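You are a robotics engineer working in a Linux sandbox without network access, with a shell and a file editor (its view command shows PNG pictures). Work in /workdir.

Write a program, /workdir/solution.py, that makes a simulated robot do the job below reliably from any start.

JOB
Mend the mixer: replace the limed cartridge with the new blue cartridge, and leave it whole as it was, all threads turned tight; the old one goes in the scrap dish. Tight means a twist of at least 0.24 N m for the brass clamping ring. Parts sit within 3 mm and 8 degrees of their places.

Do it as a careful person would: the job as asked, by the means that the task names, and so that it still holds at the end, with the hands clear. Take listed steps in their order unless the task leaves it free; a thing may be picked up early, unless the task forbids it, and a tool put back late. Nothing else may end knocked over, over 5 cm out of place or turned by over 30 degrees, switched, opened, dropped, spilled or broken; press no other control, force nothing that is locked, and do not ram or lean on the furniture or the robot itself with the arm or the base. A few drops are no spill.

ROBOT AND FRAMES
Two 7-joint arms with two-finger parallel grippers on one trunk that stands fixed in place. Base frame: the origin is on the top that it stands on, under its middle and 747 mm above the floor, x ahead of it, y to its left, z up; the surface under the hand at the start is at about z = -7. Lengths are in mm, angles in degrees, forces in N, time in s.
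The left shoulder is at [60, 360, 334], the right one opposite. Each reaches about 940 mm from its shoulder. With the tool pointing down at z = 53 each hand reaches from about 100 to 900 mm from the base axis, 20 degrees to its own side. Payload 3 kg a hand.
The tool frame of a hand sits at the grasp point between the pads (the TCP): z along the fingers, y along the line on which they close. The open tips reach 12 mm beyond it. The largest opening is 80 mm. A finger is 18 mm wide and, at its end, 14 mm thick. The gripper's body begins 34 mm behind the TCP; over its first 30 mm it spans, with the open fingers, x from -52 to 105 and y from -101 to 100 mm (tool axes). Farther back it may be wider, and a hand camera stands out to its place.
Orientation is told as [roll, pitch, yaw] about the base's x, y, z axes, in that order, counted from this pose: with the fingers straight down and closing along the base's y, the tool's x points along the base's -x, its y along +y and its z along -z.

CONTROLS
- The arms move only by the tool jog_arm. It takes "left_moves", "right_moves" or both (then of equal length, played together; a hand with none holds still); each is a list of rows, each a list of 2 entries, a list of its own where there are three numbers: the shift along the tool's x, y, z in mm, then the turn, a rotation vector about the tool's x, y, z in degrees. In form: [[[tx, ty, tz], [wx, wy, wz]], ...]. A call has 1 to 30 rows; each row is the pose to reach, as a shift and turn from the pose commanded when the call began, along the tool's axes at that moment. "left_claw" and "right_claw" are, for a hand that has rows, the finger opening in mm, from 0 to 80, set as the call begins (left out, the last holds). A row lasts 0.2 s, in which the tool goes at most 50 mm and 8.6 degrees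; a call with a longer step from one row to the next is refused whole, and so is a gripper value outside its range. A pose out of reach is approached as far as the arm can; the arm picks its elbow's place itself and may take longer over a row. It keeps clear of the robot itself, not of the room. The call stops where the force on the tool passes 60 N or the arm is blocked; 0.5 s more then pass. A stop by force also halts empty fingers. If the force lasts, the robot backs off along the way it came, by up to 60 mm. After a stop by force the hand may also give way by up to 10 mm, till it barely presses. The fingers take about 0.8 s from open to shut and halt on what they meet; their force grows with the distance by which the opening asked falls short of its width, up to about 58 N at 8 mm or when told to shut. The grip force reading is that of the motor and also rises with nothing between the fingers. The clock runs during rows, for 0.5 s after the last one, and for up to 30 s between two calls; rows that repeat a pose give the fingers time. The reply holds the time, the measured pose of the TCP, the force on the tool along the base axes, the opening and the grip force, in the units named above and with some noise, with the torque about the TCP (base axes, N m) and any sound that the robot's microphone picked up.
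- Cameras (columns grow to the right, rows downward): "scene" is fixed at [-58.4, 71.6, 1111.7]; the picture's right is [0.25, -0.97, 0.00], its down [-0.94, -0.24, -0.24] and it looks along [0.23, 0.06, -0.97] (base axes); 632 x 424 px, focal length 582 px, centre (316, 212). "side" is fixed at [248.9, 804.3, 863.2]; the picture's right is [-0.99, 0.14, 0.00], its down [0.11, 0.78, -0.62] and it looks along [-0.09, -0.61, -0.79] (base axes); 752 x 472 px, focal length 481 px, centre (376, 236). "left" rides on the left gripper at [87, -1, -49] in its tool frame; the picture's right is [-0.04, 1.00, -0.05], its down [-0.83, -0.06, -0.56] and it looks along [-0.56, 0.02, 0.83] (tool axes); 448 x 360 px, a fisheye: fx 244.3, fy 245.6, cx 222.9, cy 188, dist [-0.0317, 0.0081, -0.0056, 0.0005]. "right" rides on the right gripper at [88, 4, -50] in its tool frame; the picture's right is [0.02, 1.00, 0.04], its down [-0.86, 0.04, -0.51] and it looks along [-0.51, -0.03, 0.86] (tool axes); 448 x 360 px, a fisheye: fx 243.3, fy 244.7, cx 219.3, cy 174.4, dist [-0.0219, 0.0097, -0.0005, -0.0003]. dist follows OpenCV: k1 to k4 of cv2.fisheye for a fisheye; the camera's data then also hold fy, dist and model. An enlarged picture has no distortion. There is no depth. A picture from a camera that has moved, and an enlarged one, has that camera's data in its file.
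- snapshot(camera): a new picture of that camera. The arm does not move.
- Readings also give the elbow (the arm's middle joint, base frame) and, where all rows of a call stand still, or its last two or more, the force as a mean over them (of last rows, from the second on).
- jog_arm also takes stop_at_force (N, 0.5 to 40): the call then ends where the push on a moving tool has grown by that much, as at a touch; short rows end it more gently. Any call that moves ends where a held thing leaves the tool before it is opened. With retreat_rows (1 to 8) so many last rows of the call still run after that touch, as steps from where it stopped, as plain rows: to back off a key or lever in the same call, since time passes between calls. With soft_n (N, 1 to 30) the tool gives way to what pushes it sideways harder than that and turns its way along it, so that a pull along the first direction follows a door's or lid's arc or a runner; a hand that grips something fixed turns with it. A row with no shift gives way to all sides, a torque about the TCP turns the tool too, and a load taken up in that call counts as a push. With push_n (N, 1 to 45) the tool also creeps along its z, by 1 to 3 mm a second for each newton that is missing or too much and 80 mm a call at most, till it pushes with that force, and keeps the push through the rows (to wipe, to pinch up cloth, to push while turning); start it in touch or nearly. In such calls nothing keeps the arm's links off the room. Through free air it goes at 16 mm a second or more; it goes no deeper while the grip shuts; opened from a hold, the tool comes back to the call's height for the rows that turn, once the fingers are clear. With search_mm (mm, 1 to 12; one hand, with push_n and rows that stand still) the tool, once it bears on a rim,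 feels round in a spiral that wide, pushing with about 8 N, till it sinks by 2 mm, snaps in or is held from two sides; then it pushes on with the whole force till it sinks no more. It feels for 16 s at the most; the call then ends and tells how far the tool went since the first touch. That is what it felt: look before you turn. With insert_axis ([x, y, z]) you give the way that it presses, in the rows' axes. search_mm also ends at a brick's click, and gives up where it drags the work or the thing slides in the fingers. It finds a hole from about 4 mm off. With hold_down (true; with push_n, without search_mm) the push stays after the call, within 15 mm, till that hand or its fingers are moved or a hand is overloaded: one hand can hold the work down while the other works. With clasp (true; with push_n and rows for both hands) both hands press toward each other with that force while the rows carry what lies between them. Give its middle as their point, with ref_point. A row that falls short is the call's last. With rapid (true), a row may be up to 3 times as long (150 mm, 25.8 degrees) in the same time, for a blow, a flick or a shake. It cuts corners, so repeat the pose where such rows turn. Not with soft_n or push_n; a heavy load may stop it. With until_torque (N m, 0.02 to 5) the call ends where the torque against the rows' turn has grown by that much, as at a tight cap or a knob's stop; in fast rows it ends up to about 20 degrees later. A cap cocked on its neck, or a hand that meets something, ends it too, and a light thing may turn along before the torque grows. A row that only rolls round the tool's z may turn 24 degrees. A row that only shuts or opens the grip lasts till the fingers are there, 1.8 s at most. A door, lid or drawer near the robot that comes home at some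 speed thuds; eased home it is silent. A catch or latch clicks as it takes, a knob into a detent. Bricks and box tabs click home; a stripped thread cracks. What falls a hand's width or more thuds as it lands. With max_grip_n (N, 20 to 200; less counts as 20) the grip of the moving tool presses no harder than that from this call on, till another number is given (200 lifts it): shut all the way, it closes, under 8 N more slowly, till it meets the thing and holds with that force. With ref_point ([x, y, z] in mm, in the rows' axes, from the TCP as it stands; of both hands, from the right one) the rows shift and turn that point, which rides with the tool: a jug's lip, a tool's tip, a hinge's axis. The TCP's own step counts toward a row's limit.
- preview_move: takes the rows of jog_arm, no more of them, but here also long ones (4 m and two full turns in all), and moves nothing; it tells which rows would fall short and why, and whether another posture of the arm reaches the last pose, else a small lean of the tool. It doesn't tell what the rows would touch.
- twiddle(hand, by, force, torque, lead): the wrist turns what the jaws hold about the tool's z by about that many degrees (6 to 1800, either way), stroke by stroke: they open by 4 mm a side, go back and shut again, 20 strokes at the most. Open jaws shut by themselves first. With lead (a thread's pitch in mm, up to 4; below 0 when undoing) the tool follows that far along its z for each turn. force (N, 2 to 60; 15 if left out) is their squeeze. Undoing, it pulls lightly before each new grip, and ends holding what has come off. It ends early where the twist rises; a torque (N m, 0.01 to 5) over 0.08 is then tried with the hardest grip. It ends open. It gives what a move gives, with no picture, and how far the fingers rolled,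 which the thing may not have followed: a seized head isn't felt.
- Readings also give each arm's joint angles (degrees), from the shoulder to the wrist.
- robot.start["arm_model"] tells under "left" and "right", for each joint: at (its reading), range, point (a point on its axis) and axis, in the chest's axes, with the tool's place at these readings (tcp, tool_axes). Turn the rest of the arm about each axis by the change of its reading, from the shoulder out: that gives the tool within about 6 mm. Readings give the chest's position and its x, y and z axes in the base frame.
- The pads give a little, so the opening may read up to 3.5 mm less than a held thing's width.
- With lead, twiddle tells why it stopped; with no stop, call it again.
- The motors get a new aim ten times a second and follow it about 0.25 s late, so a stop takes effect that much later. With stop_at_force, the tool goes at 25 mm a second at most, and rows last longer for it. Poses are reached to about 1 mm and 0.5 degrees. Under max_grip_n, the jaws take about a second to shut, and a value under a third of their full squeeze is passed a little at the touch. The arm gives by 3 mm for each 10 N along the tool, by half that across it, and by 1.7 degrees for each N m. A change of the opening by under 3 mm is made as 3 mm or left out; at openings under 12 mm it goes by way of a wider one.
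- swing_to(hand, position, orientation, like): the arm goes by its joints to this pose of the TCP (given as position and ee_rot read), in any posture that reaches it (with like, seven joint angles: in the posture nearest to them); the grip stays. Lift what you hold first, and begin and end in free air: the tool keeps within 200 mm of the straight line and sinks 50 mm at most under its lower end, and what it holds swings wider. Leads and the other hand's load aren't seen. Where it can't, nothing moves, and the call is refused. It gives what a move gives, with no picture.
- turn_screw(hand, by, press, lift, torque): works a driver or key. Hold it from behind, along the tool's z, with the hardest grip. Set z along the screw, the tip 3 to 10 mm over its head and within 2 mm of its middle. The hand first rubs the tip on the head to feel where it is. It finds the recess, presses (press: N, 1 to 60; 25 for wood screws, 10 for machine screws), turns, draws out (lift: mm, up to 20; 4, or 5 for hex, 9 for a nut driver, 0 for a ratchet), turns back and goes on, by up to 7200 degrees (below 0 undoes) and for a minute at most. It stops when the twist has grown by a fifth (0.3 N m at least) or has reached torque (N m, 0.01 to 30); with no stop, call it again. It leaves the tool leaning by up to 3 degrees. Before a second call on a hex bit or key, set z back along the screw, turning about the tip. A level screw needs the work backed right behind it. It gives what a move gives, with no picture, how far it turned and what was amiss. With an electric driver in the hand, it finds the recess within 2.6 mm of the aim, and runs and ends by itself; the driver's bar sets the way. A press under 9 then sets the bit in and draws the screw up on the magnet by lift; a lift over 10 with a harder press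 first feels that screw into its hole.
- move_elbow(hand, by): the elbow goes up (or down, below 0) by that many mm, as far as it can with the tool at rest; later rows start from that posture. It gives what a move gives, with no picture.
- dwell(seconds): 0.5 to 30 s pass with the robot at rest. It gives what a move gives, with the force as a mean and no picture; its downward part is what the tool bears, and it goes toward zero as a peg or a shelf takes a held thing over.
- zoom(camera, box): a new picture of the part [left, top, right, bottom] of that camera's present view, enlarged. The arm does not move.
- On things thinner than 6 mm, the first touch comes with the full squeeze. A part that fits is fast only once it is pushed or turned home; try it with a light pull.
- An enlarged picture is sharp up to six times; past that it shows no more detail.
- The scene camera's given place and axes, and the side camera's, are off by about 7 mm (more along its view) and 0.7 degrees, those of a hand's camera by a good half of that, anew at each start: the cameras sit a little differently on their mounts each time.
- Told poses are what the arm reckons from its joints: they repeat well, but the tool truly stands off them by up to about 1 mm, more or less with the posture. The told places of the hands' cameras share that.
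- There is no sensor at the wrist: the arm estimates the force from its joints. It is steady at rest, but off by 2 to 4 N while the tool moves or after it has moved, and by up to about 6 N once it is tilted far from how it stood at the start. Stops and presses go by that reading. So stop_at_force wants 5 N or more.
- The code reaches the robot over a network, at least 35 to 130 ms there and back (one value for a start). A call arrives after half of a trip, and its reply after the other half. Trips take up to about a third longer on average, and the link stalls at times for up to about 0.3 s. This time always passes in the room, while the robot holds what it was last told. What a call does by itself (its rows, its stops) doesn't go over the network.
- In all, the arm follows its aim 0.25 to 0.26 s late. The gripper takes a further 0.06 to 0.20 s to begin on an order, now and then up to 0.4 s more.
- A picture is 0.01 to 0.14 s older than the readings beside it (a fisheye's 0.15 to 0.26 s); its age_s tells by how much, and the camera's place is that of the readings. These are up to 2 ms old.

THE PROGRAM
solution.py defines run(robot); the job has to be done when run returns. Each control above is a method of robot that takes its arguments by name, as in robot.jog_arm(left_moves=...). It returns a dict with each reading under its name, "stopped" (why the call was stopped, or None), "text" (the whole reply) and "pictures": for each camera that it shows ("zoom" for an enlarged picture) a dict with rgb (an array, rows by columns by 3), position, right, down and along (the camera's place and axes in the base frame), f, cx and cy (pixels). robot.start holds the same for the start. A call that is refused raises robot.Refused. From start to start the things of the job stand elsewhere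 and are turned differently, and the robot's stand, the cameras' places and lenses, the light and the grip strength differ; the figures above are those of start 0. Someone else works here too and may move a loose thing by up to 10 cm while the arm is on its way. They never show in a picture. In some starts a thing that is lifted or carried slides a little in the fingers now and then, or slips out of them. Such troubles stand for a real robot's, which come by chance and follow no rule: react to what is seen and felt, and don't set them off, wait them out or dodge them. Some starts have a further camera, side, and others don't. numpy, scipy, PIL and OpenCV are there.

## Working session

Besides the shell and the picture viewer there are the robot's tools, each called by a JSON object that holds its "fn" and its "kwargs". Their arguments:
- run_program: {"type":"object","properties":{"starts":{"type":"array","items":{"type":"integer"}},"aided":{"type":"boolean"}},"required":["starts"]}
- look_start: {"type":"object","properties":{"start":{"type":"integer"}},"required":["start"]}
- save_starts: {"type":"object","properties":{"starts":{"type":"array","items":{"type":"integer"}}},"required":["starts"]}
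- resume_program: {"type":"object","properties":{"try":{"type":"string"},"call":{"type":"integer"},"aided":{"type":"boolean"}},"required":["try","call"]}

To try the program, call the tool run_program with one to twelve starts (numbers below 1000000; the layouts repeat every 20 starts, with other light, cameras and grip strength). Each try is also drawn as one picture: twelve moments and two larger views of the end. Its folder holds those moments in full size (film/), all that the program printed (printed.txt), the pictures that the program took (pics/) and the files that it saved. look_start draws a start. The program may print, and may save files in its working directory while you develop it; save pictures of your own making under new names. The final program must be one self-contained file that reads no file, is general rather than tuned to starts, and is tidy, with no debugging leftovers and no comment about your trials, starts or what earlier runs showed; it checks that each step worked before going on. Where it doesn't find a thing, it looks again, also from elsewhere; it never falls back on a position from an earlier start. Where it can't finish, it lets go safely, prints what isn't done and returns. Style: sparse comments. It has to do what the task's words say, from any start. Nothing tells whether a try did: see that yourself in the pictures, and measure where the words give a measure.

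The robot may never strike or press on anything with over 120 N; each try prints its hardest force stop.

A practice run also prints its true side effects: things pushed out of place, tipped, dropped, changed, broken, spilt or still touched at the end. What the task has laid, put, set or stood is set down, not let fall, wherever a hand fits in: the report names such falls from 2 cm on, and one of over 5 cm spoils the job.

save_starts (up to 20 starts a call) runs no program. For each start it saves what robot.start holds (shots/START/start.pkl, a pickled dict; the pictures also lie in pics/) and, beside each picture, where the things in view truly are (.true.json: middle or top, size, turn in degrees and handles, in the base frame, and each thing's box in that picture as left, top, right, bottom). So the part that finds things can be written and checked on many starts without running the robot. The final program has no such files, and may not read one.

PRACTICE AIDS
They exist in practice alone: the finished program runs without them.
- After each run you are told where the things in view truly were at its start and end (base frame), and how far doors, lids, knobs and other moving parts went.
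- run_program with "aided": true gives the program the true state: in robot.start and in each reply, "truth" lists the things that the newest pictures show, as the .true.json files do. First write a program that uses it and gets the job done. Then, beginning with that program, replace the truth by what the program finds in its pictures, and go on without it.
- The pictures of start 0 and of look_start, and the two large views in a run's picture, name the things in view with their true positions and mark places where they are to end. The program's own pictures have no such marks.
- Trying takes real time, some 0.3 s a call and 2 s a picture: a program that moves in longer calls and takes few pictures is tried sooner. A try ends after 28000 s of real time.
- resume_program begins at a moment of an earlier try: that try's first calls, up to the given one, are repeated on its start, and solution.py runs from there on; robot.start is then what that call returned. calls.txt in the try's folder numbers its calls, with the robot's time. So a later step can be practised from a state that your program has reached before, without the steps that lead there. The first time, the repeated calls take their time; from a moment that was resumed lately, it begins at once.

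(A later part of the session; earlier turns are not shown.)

```bash
cd /workdir && sed -n 1280,1650p solution.py
```

```text
    def carry(self, foot, axes, within=3.0):
        self.travel(*tool_pose(self.hold, foot, axes), within=within)
        if self.check_hold() > 1.15:
            self.arm.go(*tool_pose(self.hold, foot, axes), step=10, within=within)

    def lower(self, height, force=7.0):
        """Lowers the held part till it bears; returns how far its foot is then above that height."""
        arm, (p, R) = self.arm, self.arm.aim
        p = at_height(p, height + arm.p[2] - self.held_pose()[0][2])
        if arm.p[2] < p[2] + 12 or not arm.touches(p + 9 * UP, R, force + 3, 5):
            arm.touches(p - (4 + 0.4 * force) * UP, R, force, 1.2)
        self.feel_hold()
        return arm.p[2] - p[2]

    def let_go(self):
        part = self.held
        part.foot, part.axes = self.held_pose()
        self.open()
        if not (part.slender or part.tilt > 8 or self.scene.on_mixer(part.middle)):
            self.rub_off()
        if part is self.scene.lever and part.tilt > 8:
            self.arm.shift(-35 * self.arm.R[:, 2], 8)
        self.arm.shift(55 * UP)

    def rub_off(self):
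        """The open hand cannot sink if the part clings to a finger; it then rubs the part off on the table."""
        arm, p, R = self.arm, self.arm.p, self.arm.R
        arm.shift(-3.5 * UP, 1)
        for depth in (4, 6, 8, 8):
            if arm.p[2] < p[2] - 1.6:
                return
            arm.rock(p - depth * UP, R, 4)

    def set_down(self, goals):
        foot, axes = self.easiest(goals)
        self.carry(foot + 30 * UP, axes)
        short = self.lower(foot[2])
        if short > 6:
            self.scene.bench.occupy(foot, 20)
            raise Trouble(f'something is under the {self.held.name}')
        self.let_go()

    def resting(self, part, spot):
        """Poses in which to let go of the part at a place; from the small tilts it tips upright."""
        scene, lever = self.scene, part is self.scene.lever
        tilts = (0,)
        if part.slender and part.fallen:
            tilts = (90, -90) if part is scene.old else (0, 90, -90)
        elif part.fallen:
            tilts = (180,) if part.inverted else (20, -20, 35, -35, 90, -90)
        fronts = [scene.front] if lever and not part.fallen else range(0, 360, 30)
        turns = [upright(front) @ turn(tilt * toward(0 if lever else 90)) for tilt in tilts for front in fronts]
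        return [(spot - at_height(axes[:, 2] * part.shape.height / 2, part.shape.lowest(axes)), axes) for axes in turns]

    def aside(self, part):
        """Poses at a free place. A fallen part gets several places, and is not laid down again where it lies."""
        spots = self.scene.free_spots(part, {self.arm, self.right}, 3 if part.fallen else 1)
        goals = [goal for spot in spots for goal in self.resting(part, spot)]
        return [(foot, axes) for foot, axes in goals if axes[2, 2] > 0.7 or length(foot - part.foot) > 90] or goals

    def turn_over(self):
        """The left hand takes the part, held by its foot, from the other end and stands it on the table."""
        giver, taker, part = self.right, self.left, self.held
        spin = 0 if part is self.scene.lever else heading(self.hold.R[:, 1])
        for roll, flip in product((0, 30, -30, 60, -60, 90, -90, 120, -120, 150, -150, 180), (0, 180)):
            axes = turn(-90 * toward(0)) @ upright(90 + roll - heading(self.hold.R[:, 0]))
            meeting, hold = (np.array([520.0, 0.0, 470.0]), axes), Hold(part.grip * UP, down(spin + flip), part.width)
            if (giver.reaches(tool_pose(self.hold, *meeting), over=470)
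                    and taker.reaches(tool_pose(hold, *meeting), over=None)):
                break
        else:
            raise Trouble('the hands cannot meet')
        self.carry(*meeting, 0.7)
        p, R = tool_pose(hold, *self.held_pose())
        taker.go(p - 110 * R[:, 2], R, claw=hold.width + 20)
        if not taker.touches(p - 4 * R[:, 2], R, 10, 5):
            taker.go(p, R, within=0.8)
            taker.wait(2, 0, max_grip_n=70)
        taken = taker.grips(hold.width)
        leaver = giver if taken else taker
        leaver.wait(2, leaver.width + 20)
        leaver.shift(-110 * leaver.R[:, 2])
        self.park(leaver)
        if not taken:
            raise Trouble(f'the left hand has missed the {part.name}')
        self.arm, self.hold, part.axes = taker, hold._replace(width=taker.width), upright(0)
        taker.go(p, down(taker.mid_yaw(p)), step=20)
        self.set_down(self.aside(part))
        self.change_to(giver)

    def entry(self, part):
        """Where the part's foot is just clear of the mixer."""
        scene = self.scene
        return scene.over_base(scene.NECK_TOP if part.slender else scene.STEM_TOP) + 16 * UP

    def lift_clear(self):
        part = self.held
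        part.fitted = False
        rise = (self.entry(part) - self.held_pose()[0])[2] if self.scene.on_mixer(part.middle) else 20
        if not self.arm.shift(rise * UP, 8):
            raise Trouble(f'the {part.name} does not come up')
        self.check_hold()

    def recover(self):
        """Sets down what is still held, notes what is lost, and takes the hands clear."""
        arm, part = self.arm, self.held
        self.park(self.left if arm is self.right else self.right)
        if part:
            part.foot, part.axes = self.held_pose()
            if not part.fitted and abs(arm.width - self.hold.width) < 3:
                with suppress(Trouble):
                    self.lift_clear()
                    self.set_down(self.aside(part))
            part.lost = self.held is part and not part.fitted
        self.held = None
        if arm.width > 3:
            self.open(20 if part else 6)
        arm.shift(max(60, 240 - arm.p[2]) * UP * (arm.p[2] < 300), 20)
        self.change_to(self.right)


class Job(Hands):
    """The steps of the repair. Each can be begun again after a mishap."""
    HALF_PITCH = 0.85
    TIGHT = 0.24
    TRIES = 6
    scrapped = False

    def work_loose(self):
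        """Pulls upward, rocking more and more, till the held part comes."""
        arm, (p, R) = self.arm, self.arm.aim
        arm.heard = ''
        gentle = [(4, 0), (6, 0), (6, 1.2), (7, 2.2), (7, 3.2), (9, 3.2), (9, 4.2), (11, 5), (13, 5)]
        for pull, sway in gentle + 12 * [(15, 5)]:
            start = arm.p[2]
            arm.rock(at_height(p, start + pull), R, sway)
            if 'pop' in arm.heard or arm.p[2] - start > max(3, 0.4 * pull):
                return
        arm.follow([(at_height(p, arm.p[2]), R)])
        raise Trouble(f'the {self.held.name} does not come off')

    def ring_pose(self, wrist, lifted):
        """A grip on two flats of the ring, near to that wrist angle."""
        ring, front = self.scene.ring, self.scene.front
        flat = front + 15 + 30 * ((self.arm.mid_yaw(ring.seat) + wrist - front) // 30)
        return ring.seat + max(ring.grip, lifted + TIPS + 4) * UP, down(flat)

    def regrip_ring(self, wrist, lifted, squeeze):
        arm, ring = self.arm, self.scene.ring
        p, R = self.ring_pose(wrist, lifted)
        arm.twist(arm.polar(*arm.aim)[3] - arm.polar(p, R)[3], p[2] - arm.aim[0][2], 23)
        arm.go(p, R, within=0.7)
        ring.foot, ring.axes = ring.seat + lifted * UP, upright(self.scene.front)
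        self.close(ring, ring.width, squeeze)

    def unscrew(self):
        """Half turns till a light pull lifts the ring."""
        arm, lead = self.arm, self.HALF_PITCH * self.scene.scale
        lifted = self.held.foot[2] - self.held.seat[2]
        for strokes in range(13):
            start = arm.p[2]
            arm.shift(3.5 * UP)
            if arm.p[2] - start > 2.3:
                return
            arm.shift(-3.5 * UP)
            self.open(12)
            self.regrip_ring(-90, min(lifted + strokes * lead, 7), 25 if 1 < strokes < 9 else 70)
            arm.twist(-180, lead)
        raise Trouble('the ring does not come off')

    def pick_up(self, part, hold):
        scene = self.scene
        self.take(part, hold)
        if scene.on_mixer(part.middle):
            if part is scene.ring:
                self.unscrew()
            else:
                self.work_loose()
        self.lift_clear()

    def make_room(self, part):
        """Moves away a part that stands close by this one, or else the part itself, with either hand."""
        scene = self.scene
        loose = [other for other in scene.loose(but=part) if other is not scene.old]
        moves = [(self.right, other) for other in loose if cdist(part.surface(), other.surface()).min() < 30]
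        for arm, thing in moves + [(self.right, part), (self.left, part)]:
            if thing is not part:
                self.locate(thing)
            self.change_to(arm)
            goals = self.aside(thing)
            if hold := self.plan(thing, goals, thing.fitted):
                self.pick_up(thing, hold)
                return self.set_down(goals)

    def lift_for(self, part, goals):
        hold = self.plan(part, goals, part.fitted and not part.slender)
        if not hold:
            self.make_room(part)
            raise Trouble(f'the hand cannot get at the {part.name}')
        self.pick_up(part, hold)

    def put_aside(self, part):
        """Brings the part to a free place, and stands it up there if the grip allows."""
        goals = self.aside(part)
        self.lift_for(part, goals)
        if self.can_pass_on(part, self.hold):
            self.turn_over()
        else:
            self.set_down(goals)

    def fetch(self, part, goals):
        """Picks the part up square, so that it can go to one of the goals; by way of a free place if need be."""
        for again in range(5):
            hold = (self.locate(part) or again) and part.tilt < 8 and self.plan(part, goals, True, 70)
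            if hold:
                return self.pick_up(part, hold)
            self.put_aside(part)
        raise Trouble(f'there is no good hold on the {part.name}')

    def take_off(self, part):
        if not part.fitted:
            self.locate(part)
        if part.foot[2] > self.scene.level + 2.5:
            self.put_aside(part)

    def scrap_old(self):
        scene, old = self.scene, self.scene.old
        for _ in range(3):
            if not old.fitted:
                self.locate(old)
                self.locate_dish()
            goals, dish = self.resting(old, scene.dish + 4 * UP), scene.dish
            if scene.in_dish(old) and (self.scrapped or not self.plan(old, goals)):
                return
            self.scrapped = False
            self.lift_for(old, goals)
            self.carry(*self.easiest([(foot + 126 * UP, axes) for foot, axes in goals]))
            self.locate_dish()
            self.set_down([(foot + scene.dish - dish, axes) for foot, axes in goals])
            self.scrapped = True
        raise Trouble('the limed cartridge does not stay in the dish')

    def feel_in(self, part, short, effort):
        """Feels for the way in while pushing: round about, or by turning where the lug bears on the neck."""
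        arm, (p, R) = self.arm, self.arm.aim
        if part.slender and abs(short - self.scene.LUG_DEPTH * self.scene.scale) < 2:
            angles = 15 * effort * np.sin(np.linspace(0, 2 * np.pi, 30))
            arm.follow([(p, turn(angle * UP) @ R) for angle in angles], push_n=12 * effort)
        else:
            arm.wait(2, push_n=21 + 8 * effort if part.slender else 10, search_mm=4)

    def put_on(self, part, fronts, proud):
        """Fetches the part and lowers it into place; returns by how much, less than proud, it stands over its seat."""
        arm, scene, force = self.arm, self.scene, 15 if part.slender else 7
        goals = [(part.seat, upright(front)) for front in fronts]
        self.fetch(part, goals)
        axes = self.ring_pose(90, 0)[1] @ self.hold.R.T if part is scene.ring else self.easiest(goals)[1]
        for effort in (1, 2, 3):
            self.carry(self.entry(part), upright(heading(axes[:, 0])), 0.5)
            arm.heard = ''
            short = self.lower(part.seat[2], force)
            if short > proud:
                self.feel_in(part, short, effort)
                short = self.lower(part.seat[2], force)
            if short < proud or 'snap' in arm.heard:
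                return short
            self.lift_clear()
        raise Trouble(f'the {part.name} does not go on')

    def press_home(self, part, opening=0):
        """Sets the part on and presses it with the fingertips till it snaps in; the cartridge, till it is down."""
        arm, top = self.arm, part.seat + (part.shape.height + TIPS) * UP

        def home():
            return arm.p[2] < top[2] + 1.5 if part.slender else 'snap' in arm.heard

        self.put_on(part, [self.scene.front], 4)
        self.let_go()
        if not home():
            R, inward = down(heading(-arm.R[:, 0])), unit((arm.shoulder - top) * [1, 1, 0])
            arm.go(top + 30 * UP, R, claw=opening)
            arm.go(top + 9 * UP, within=0.7)
            arm.touches(top - 6 * UP, R, 6, 1.5)
            for _ in range(14):
                if home() or arm.force[2] > 49:
                    break
                arm.shift(2 * (0.17 * inward - UP), 1)
        part.fitted = home()
        arm.shift(70 * UP)
        if not part.fitted:
            raise Trouble(f'the {part.name} does not go home')
        part.foot = part.seat

    def tighten(self, lead):
        """One stroke of up to half a turn, ended slowly and with a firm grip; returns the twist that the ring bore."""
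        arm = self.arm
        free = arm.twist(180, -lead, 6, until_torque=2 * self.TIGHT)
        twists = [arm.torque]
        if not free:
            arm.wait(2, 0, max_grip_n=70)
            while len(twists) < 26 and twists[-1] - twists[0] < 3.2 * self.TIGHT:
                arm.twist(0.6)
                twists.append(arm.torque)
        self.open(12)
        return max(twists) - arm.torque

    def fit_ring(self):
        ring, scale = self.scene.ring, self.scene.scale
        lifted, lead = self.put_on(ring, range(0, 360, 30), 6.4 * scale), self.HALF_PITCH * scale
        ring.foot, twist = ring.seat, 0.0
        for strokes in range(14):
            if strokes:
                self.regrip_ring(90, max(0, lifted - strokes * lead), 40 if strokes < 9 else 70)
            before, twist = twist, self.tighten(lead)
            if twist > 2.5 * self.TIGHT or min(before, twist) > 1.25 * self.TIGHT:
                ring.fitted = strokes > 2
                break
        self.arm.shift(55 * UP)
        if not ring.fitted:
            raise Trouble('the ring does not run on its thread')

    def fit_lever(self):
        scene, cap = self.scene, self.scene.over_base(self.scene.CAP)
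        self.press_home(scene.lever)
        view = self.arm.look(cap, 60)
        red, blue = fit_marks(view, *find_marks(view, cap, 15, scene.scale)[1:], scene.scale)
        askew = wrap(heading(red - blue) + 90 - scene.front)
        scene.lever.fitted = abs(askew) < 5 and length((red + blue) / 2 - cap) < 3
        if not scene.lever.fitted:
            raise Trouble('the lever sits askew')

    def steps(self):
        return [('find the mixer, the dish and the new cartridge', self.survey),
                ('take off the lever', lambda: self.take_off(self.scene.lever)),
                ('take off the shroud', lambda: self.take_off(self.scene.shroud)),
                ('unscrew the clamping ring', lambda: self.take_off(self.scene.ring)),
                ('put the limed cartridge in the scrap dish', self.scrap_old),
                ('put in the blue cartridge', lambda: self.press_home(self.scene.new)),
                ('screw the clamping ring tight', self.fit_ring),
                ('put on the shroud', lambda: self.press_home(self.scene.shroud, 20 * self.scene.scale)),
                ('put on the lever', self.fit_lever),
                ('see that the limed cartridge is still in the dish', self.scrap_old)]

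    def attempt(self, step):
        """Tries a step till it works; returns None, or else what went wrong last."""
        for _ in range(self.TRIES):
            try:
                step()
                return None
            except Exception as trouble:
                mishap = trouble
            with suppress(Trouble, self.robot.Refused):
                self.recover()
        return mishap

    def work(self):
        """Goes through the steps and tells how far it got. A limed cartridge that is out but astray can wait."""
        names, steps = zip(*self.steps())
        for k, step in enumerate(steps):
            mishap = self.attempt(step)
            if mishap and (step not in steps[k + 1:] or self.scene.old.fitted):
                return f'Stopped because {mishap}. Not done: {"; ".join(names[k:])}.'
        return 'The mixer is mended, and the limed cartridge is in the scrap dish.'


def run(robot):
    job = Job(robot)
    report = job.work()
    with suppress(Trouble, robot.Refused):
        job.park(job.right)
    print(report)
```

```bash
cd /workdir && cp -r src /tmp/src_073 && cp solution.py /tmp/solution_074.py && grep -nE 'dbg|truth|pickle|open\(.*["'"'"']|log\.txt' solution.py | head; md5sum solution.py
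```

```text
e50780945725b184b7c4559641878df8  solution.py
```

{"fn": "run_program", "kwargs": {"starts": [169,170,171,172,173,174,175,176,177,178,179,180]}}

```text
start 169: the program ran to its end; ended at 667 s after 433 calls; force stops 0; side effects: none; picture: runs/074_start169/film.png
truly, at the start (base frame, mm): blue cartridge middle [333.0, 15.0, 34.0], turned 160.0 degrees; chrome shroud middle [279.0, -79.0, 112.0], turned -102.0 degrees; mixer lever middle [248.0, -73.0, 144.0], turned -102.0 degrees; scrap dish top [76.0, -157.0, 1.0], turned -166.0 degrees; basin mixer leaflet middle [626.0, 85.0, 140.0], turned -87.0 degrees
truly, at the end (base frame, mm): blue cartridge middle [278.0, -79.0, 113.0], turned -104.0 degrees; chrome shroud middle [279.0, -79.0, 112.0], turned -102.0 degrees; mixer lever middle [248.0, -73.0, 144.0], turned -101.0 degrees; limed cartridge middle [77.0, -159.0, 38.0], turned -29.0 degrees; scrap dish top [76.0, -157.0, 1.0], turned -166.0 degrees
The mixer is mended, and the limed cartridge is in the scrap dish.

start 170: the program ran to its end; ended at 595 s after 390 calls; force stops 0; side effects: none; picture: runs/074_start170/film.png
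truly, at the start (base frame, mm): blue cartridge middle [248.0, 99.0, 30.0], turned 16.0 degrees; chrome shroud middle [303.0, -49.0, 105.0], turned -75.0 degrees; mixer lever middle [274.0, -57.0, 135.0], turned -75.0 degrees; scrap dish top [216.0, -171.0, -1.0], turned -74.0 degrees; basin mixer leaflet middle [461.0, 413.0, 139.0], turned -82.0 degrees
truly, at the end (base frame, mm): blue cartridge middle [302.0, -49.0, 105.0], turned -76.0 degrees; chrome shroud middle [303.0, -49.0, 105.0], turned -75.0 degrees; mixer lever middle [273.0, -56.0, 135.0], turned -77.0 degrees; limed cartridge middle [216.0, -173.0, 34.0], turned -2.0 degrees; scrap dish top [216.0, -171.0, -1.0], turned -74.0 degrees
The mixer is mended, and the limed cartridge is in the scrap dish.

start 171: the program ran to its end; ended at 783 s after 492 calls; force stops 0; side effects: none; picture: runs/074_start171/film.png
truly, at the start (base frame, mm): blue cartridge middle [162.0, -100.0, 33.0], turned -84.0 degrees; chrome shroud middle [288.0, 96.0, 113.0], turned -89.0 degrees; mixer lever middle [255.0, 95.0, 145.0], turned -89.0 degrees; scrap dish top [319.0, -75.0, 0.0], turned -92.0 degrees; basin mixer leaflet middle [572.0, 296.0, 138.0], turned -103.0 degrees
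truly, at the end (base frame, mm): blue cartridge middle [286.0, 96.0, 113.0], turned -87.0 degrees; chrome shroud middle [288.0, 96.0, 113.0], turned -89.0 degrees; mixer lever middle [255.0, 96.0, 145.0], turned -91.0 degrees; limed cartridge middle [315.0, -75.0, 37.0], turned -88.0 degrees; scrap dish top [319.0, -75.0, 0.0], turned -92.0 degrees
The mixer is mended, and the limed cartridge is in the scrap dish.

start 172: the program ran to its end; ended at 850 s after 495 calls; force stops 0; side effects: none; picture: runs/074_start172/film.png
truly, at the start (base frame, mm): blue cartridge middle [313.0, -82.0, 25.0], turned -164.0 degrees; chrome shroud middle [284.0, 53.0, 101.0], turned -76.0 degrees; mixer lever middle [253.0, 46.0, 132.0], turned -76.0 degrees; scrap dish top [131.0, -165.0, -6.0], turned -118.0 degrees; basin mixer leaflet middle [595.0, 315.0, 132.0], turned -79.0 degrees
truly, at the end (base frame, mm): blue cartridge middle [282.0, 53.0, 101.0], turned -76.0 degrees; chrome shroud middle [284.0, 53.0, 101.0], turned -76.0 degrees; mixer lever middle [253.0, 46.0, 132.0], turned -76.0 degrees; limed cartridge middle [131.0, -166.0, 29.0], turned -29.0 degrees; scrap dish top [131.0, -165.0, -6.0], turned -118.0 degrees
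The mixer is mended, and the limed cartridge is in the scrap dish.

start 173: the program ran to its end; ended at 590 s after 391 calls; force stops 0; side effects: none; picture: runs/074_start173/film.png
truly, at the start (base frame, mm): blue cartridge middle [358.0, 74.0, 37.0], turned 122.0 degrees; chrome shroud middle [293.0, 169.0, 121.0], turned -102.0 degrees; mixer lever middle [260.0, 177.0, 155.0], turned -102.0 degrees; scrap dish top [241.0, -4.0, 2.0], turned -136.0 degrees; basin mixer leaflet middle [615.0, 369.0, 138.0], turned -88.0 degrees
truly, at the end (base frame, mm): blue cartridge middle [292.0, 170.0, 121.0], turned -102.0 degrees; chrome shroud middle [293.0, 169.0, 121.0], turned -103.0 degrees; mixer lever middle [260.0, 177.0, 155.0], turned -104.0 degrees; limed cartridge middle [239.0, -4.0, 41.0], turned -89.0 degrees; scrap dish top [241.0, -4.0, 2.0], turned -136.0 degrees
The mixer is mended, and the limed cartridge is in the scrap dish.

start 174: the program ran to its end; ended at 562 s after 362 calls; force stops 0; side effects: none; picture: runs/074_start174/film.png
truly, at the start (base frame, mm): blue cartridge middle [246.0, 14.0, 31.0], turned 141.0 degrees; chrome shroud middle [249.0, 159.0, 110.0], turned -78.0 degrees; mixer lever middle [218.0, 152.0, 141.0], turned -78.0 degrees; limed cartridge middle [247.0, 158.0, 110.0], turned -78.0 degrees; scrap dish top [141.0, -28.0, -1.0], turned -2.0 degrees; basin mixer leaflet middle [484.0, 434.0, 134.0], turned -82.0 degrees
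truly, at the end (base frame, mm): blue cartridge middle [247.0, 158.0, 110.0], turned -77.0 degrees; chrome shroud middle [249.0, 159.0, 110.0], turned -78.0 degrees; mixer lever middle [218.0, 152.0, 141.0], turned -77.0 degrees; limed cartridge middle [143.0, -30.0, 35.0], turned 31.0 degrees; scrap dish top [141.0, -28.0, -1.0], turned -2.0 degrees
The mixer is mended, and the limed cartridge is in the scrap dish.

start 175: the program ran to its end; ended at 598 s after 411 calls; force stops 0; side effects: none; picture: runs/074_start175/film.png
truly, at the start (base frame, mm): blue cartridge middle [244.0, 221.0, 34.0], turned -56.0 degrees; chrome shroud middle [302.0, 143.0, 113.0], turned -85.0 degrees; mixer lever middle [270.0, 140.0, 146.0], turned -85.0 degrees; scrap dish top [128.0, -185.0, 1.0], turned -125.0 degrees; basin mixer leaflet middle [570.0, 455.0, 134.0], turned -80.0 degrees
truly, at the end (base frame, mm): blue cartridge middle [300.0, 143.0, 114.0], turned -86.0 degrees; chrome shroud middle [302.0, 143.0, 113.0], turned -85.0 degrees; mixer lever middle [270.0, 140.0, 146.0], turned -84.0 degrees; limed cartridge middle [125.0, -186.0, 38.0], turned -60.0 degrees; scrap dish top [128.0, -185.0, 1.0], turned -125.0 degrees
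The mixer is mended, and the limed cartridge is in the scrap dish.

start 176: the program ran to its end; ended at 608 s after 411 calls; force stops 0; side effects: none; picture: runs/074_start176/film.png
truly, at the start (base frame, mm): blue cartridge middle [216.0, -183.0, 35.0], turned -141.0 degrees; chrome shroud middle [294.0, 3.0, 118.0], turned -83.0 degrees; mixer lever middle [260.0, -1.0, 151.0], turned -83.0 degrees; scrap dish top [114.0, -98.0, 1.0], turned -179.0 degrees; basin mixer leaflet middle [550.0, 327.0, 122.0], turned -62.0 degrees
truly, at the end (base frame, mm): blue cartridge middle [292.0, 3.0, 118.0], turned -83.0 degrees; chrome shroud middle [294.0, 3.0, 118.0], turned -79.0 degrees; mixer lever middle [260.0, -2.0, 151.0], turned -81.0 degrees; limed cartridge middle [114.0, -99.0, 39.0], turned -89.0 degrees; scrap dish top [114.0, -98.0, 1.0], turned -179.0 degrees
The mixer is mended, and the limed cartridge is in the scrap dish.

start 177: the program ran to its end; ended at 629 s after 388 calls; force stops 0; side effects: none; picture: runs/074_start177/film.png
truly, at the start (base frame, mm): blue cartridge middle [391.0, -10.0, 35.0], turned -31.0 degrees; chrome shroud middle [250.0, 28.0, 110.0], turned -76.0 degrees; mixer lever middle [220.0, 21.0, 141.0], turned -76.0 degrees; scrap dish top [226.0, -147.0, 3.0], turned -54.0 degrees; basin mixer leaflet middle [508.0, 320.0, 140.0], turned -85.0 degrees
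truly, at the end (base frame, mm): blue cartridge middle [249.0, 28.0, 110.0], turned -76.0 degrees; chrome shroud middle [250.0, 28.0, 110.0], turned -77.0 degrees; mixer lever middle [220.0, 21.0, 141.0], turned -77.0 degrees; limed cartridge middle [225.0, -146.0, 38.0], turned -89.0 degrees; scrap dish top [226.0, -147.0, 3.0], turned -54.0 degrees
The mixer is mended, and the limed cartridge is in the scrap dish.

start 178: the program ran to its end; ended at 704 s after 430 calls; force stops 0; side effects: none; picture: runs/074_start178/film.png
truly, at the start (base frame, mm): blue cartridge middle [315.0, 83.0, 35.0], turned 138.0 degrees; chrome shroud middle [234.0, 79.0, 119.0], turned -80.0 degrees; mixer lever middle [201.0, 73.0, 152.0], turned -80.0 degrees; scrap dish top [208.0, -132.0, 1.0], turned -32.0 degrees; basin mixer leaflet middle [460.0, 337.0, 137.0], turned -77.0 degrees
truly, at the end (base frame, mm): blue cartridge middle [233.0, 78.0, 119.0], turned -80.0 degrees; chrome shroud middle [234.0, 79.0, 119.0], turned -80.0 degrees; mixer lever middle [201.0, 72.0, 152.0], turned -79.0 degrees; limed cartridge middle [206.0, -132.0, 39.0], turned -89.0 degrees; scrap dish top [208.0, -132.0, 1.0], turned -32.0 degrees
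The mixer is mended, and the limed cartridge is in the scrap dish.

start 179: the program ran to its end; ended at 748 s after 480 calls; force stops 0; side effects: none; picture: runs/074_start179/film.png
truly, at the start (base frame, mm): blue cartridge middle [153.0, 62.0, 32.0], turned -121.0 degrees; chrome shroud middle [310.0, 47.0, 116.0], turned -83.0 degrees; mixer lever middle [275.0, 43.0, 151.0], turned -83.0 degrees; scrap dish top [412.0, -185.0, -3.0], turned -77.0 degrees; basin mixer leaflet middle [556.0, 479.0, 135.0], turned -83.0 degrees
truly, at the end (base frame, mm): blue cartridge middle [308.0, 47.0, 117.0], turned -83.0 degrees; chrome shroud middle [310.0, 47.0, 116.0], turned -81.0 degrees; mixer lever middle [275.0, 43.0, 151.0], turned -83.0 degrees; limed cartridge middle [410.0, -185.0, 36.0], turned -119.0 degrees; scrap dish top [413.0, -184.0, -3.0], turned -77.0 degrees
The mixer is mended, and the limed cartridge is in the scrap dish.

start 180: the program ran to its end; ended at 683 s after 447 calls; force stops 0; side effects: none; picture: runs/074_start180/film.png
truly, at the start (base frame, mm): blue cartridge middle [252.0, 161.0, 33.0], turned -74.0 degrees; chrome shroud middle [199.0, 77.0, 119.0], turned -77.0 degrees; mixer lever middle [165.0, 69.0, 153.0], turned -77.0 degrees; scrap dish top [76.0, -139.0, -3.0], turned 12.0 degrees; basin mixer leaflet middle [474.0, 401.0, 122.0], turned -86.0 degrees
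truly, at the end (base frame, mm): blue cartridge middle [197.0, 77.0, 119.0], turned -77.0 degrees; chrome shroud middle [199.0, 77.0, 119.0], turned -78.0 degrees; mixer lever middle [165.0, 69.0, 153.0], turned -76.0 degrees; limed cartridge middle [76.0, -137.0, 37.0], turned -28.0 degrees; scrap dish top [76.0, -139.0, -3.0], turned 12.0 degrees
The mixer is mended, and the limed cartridge is in the scrap dish.
```

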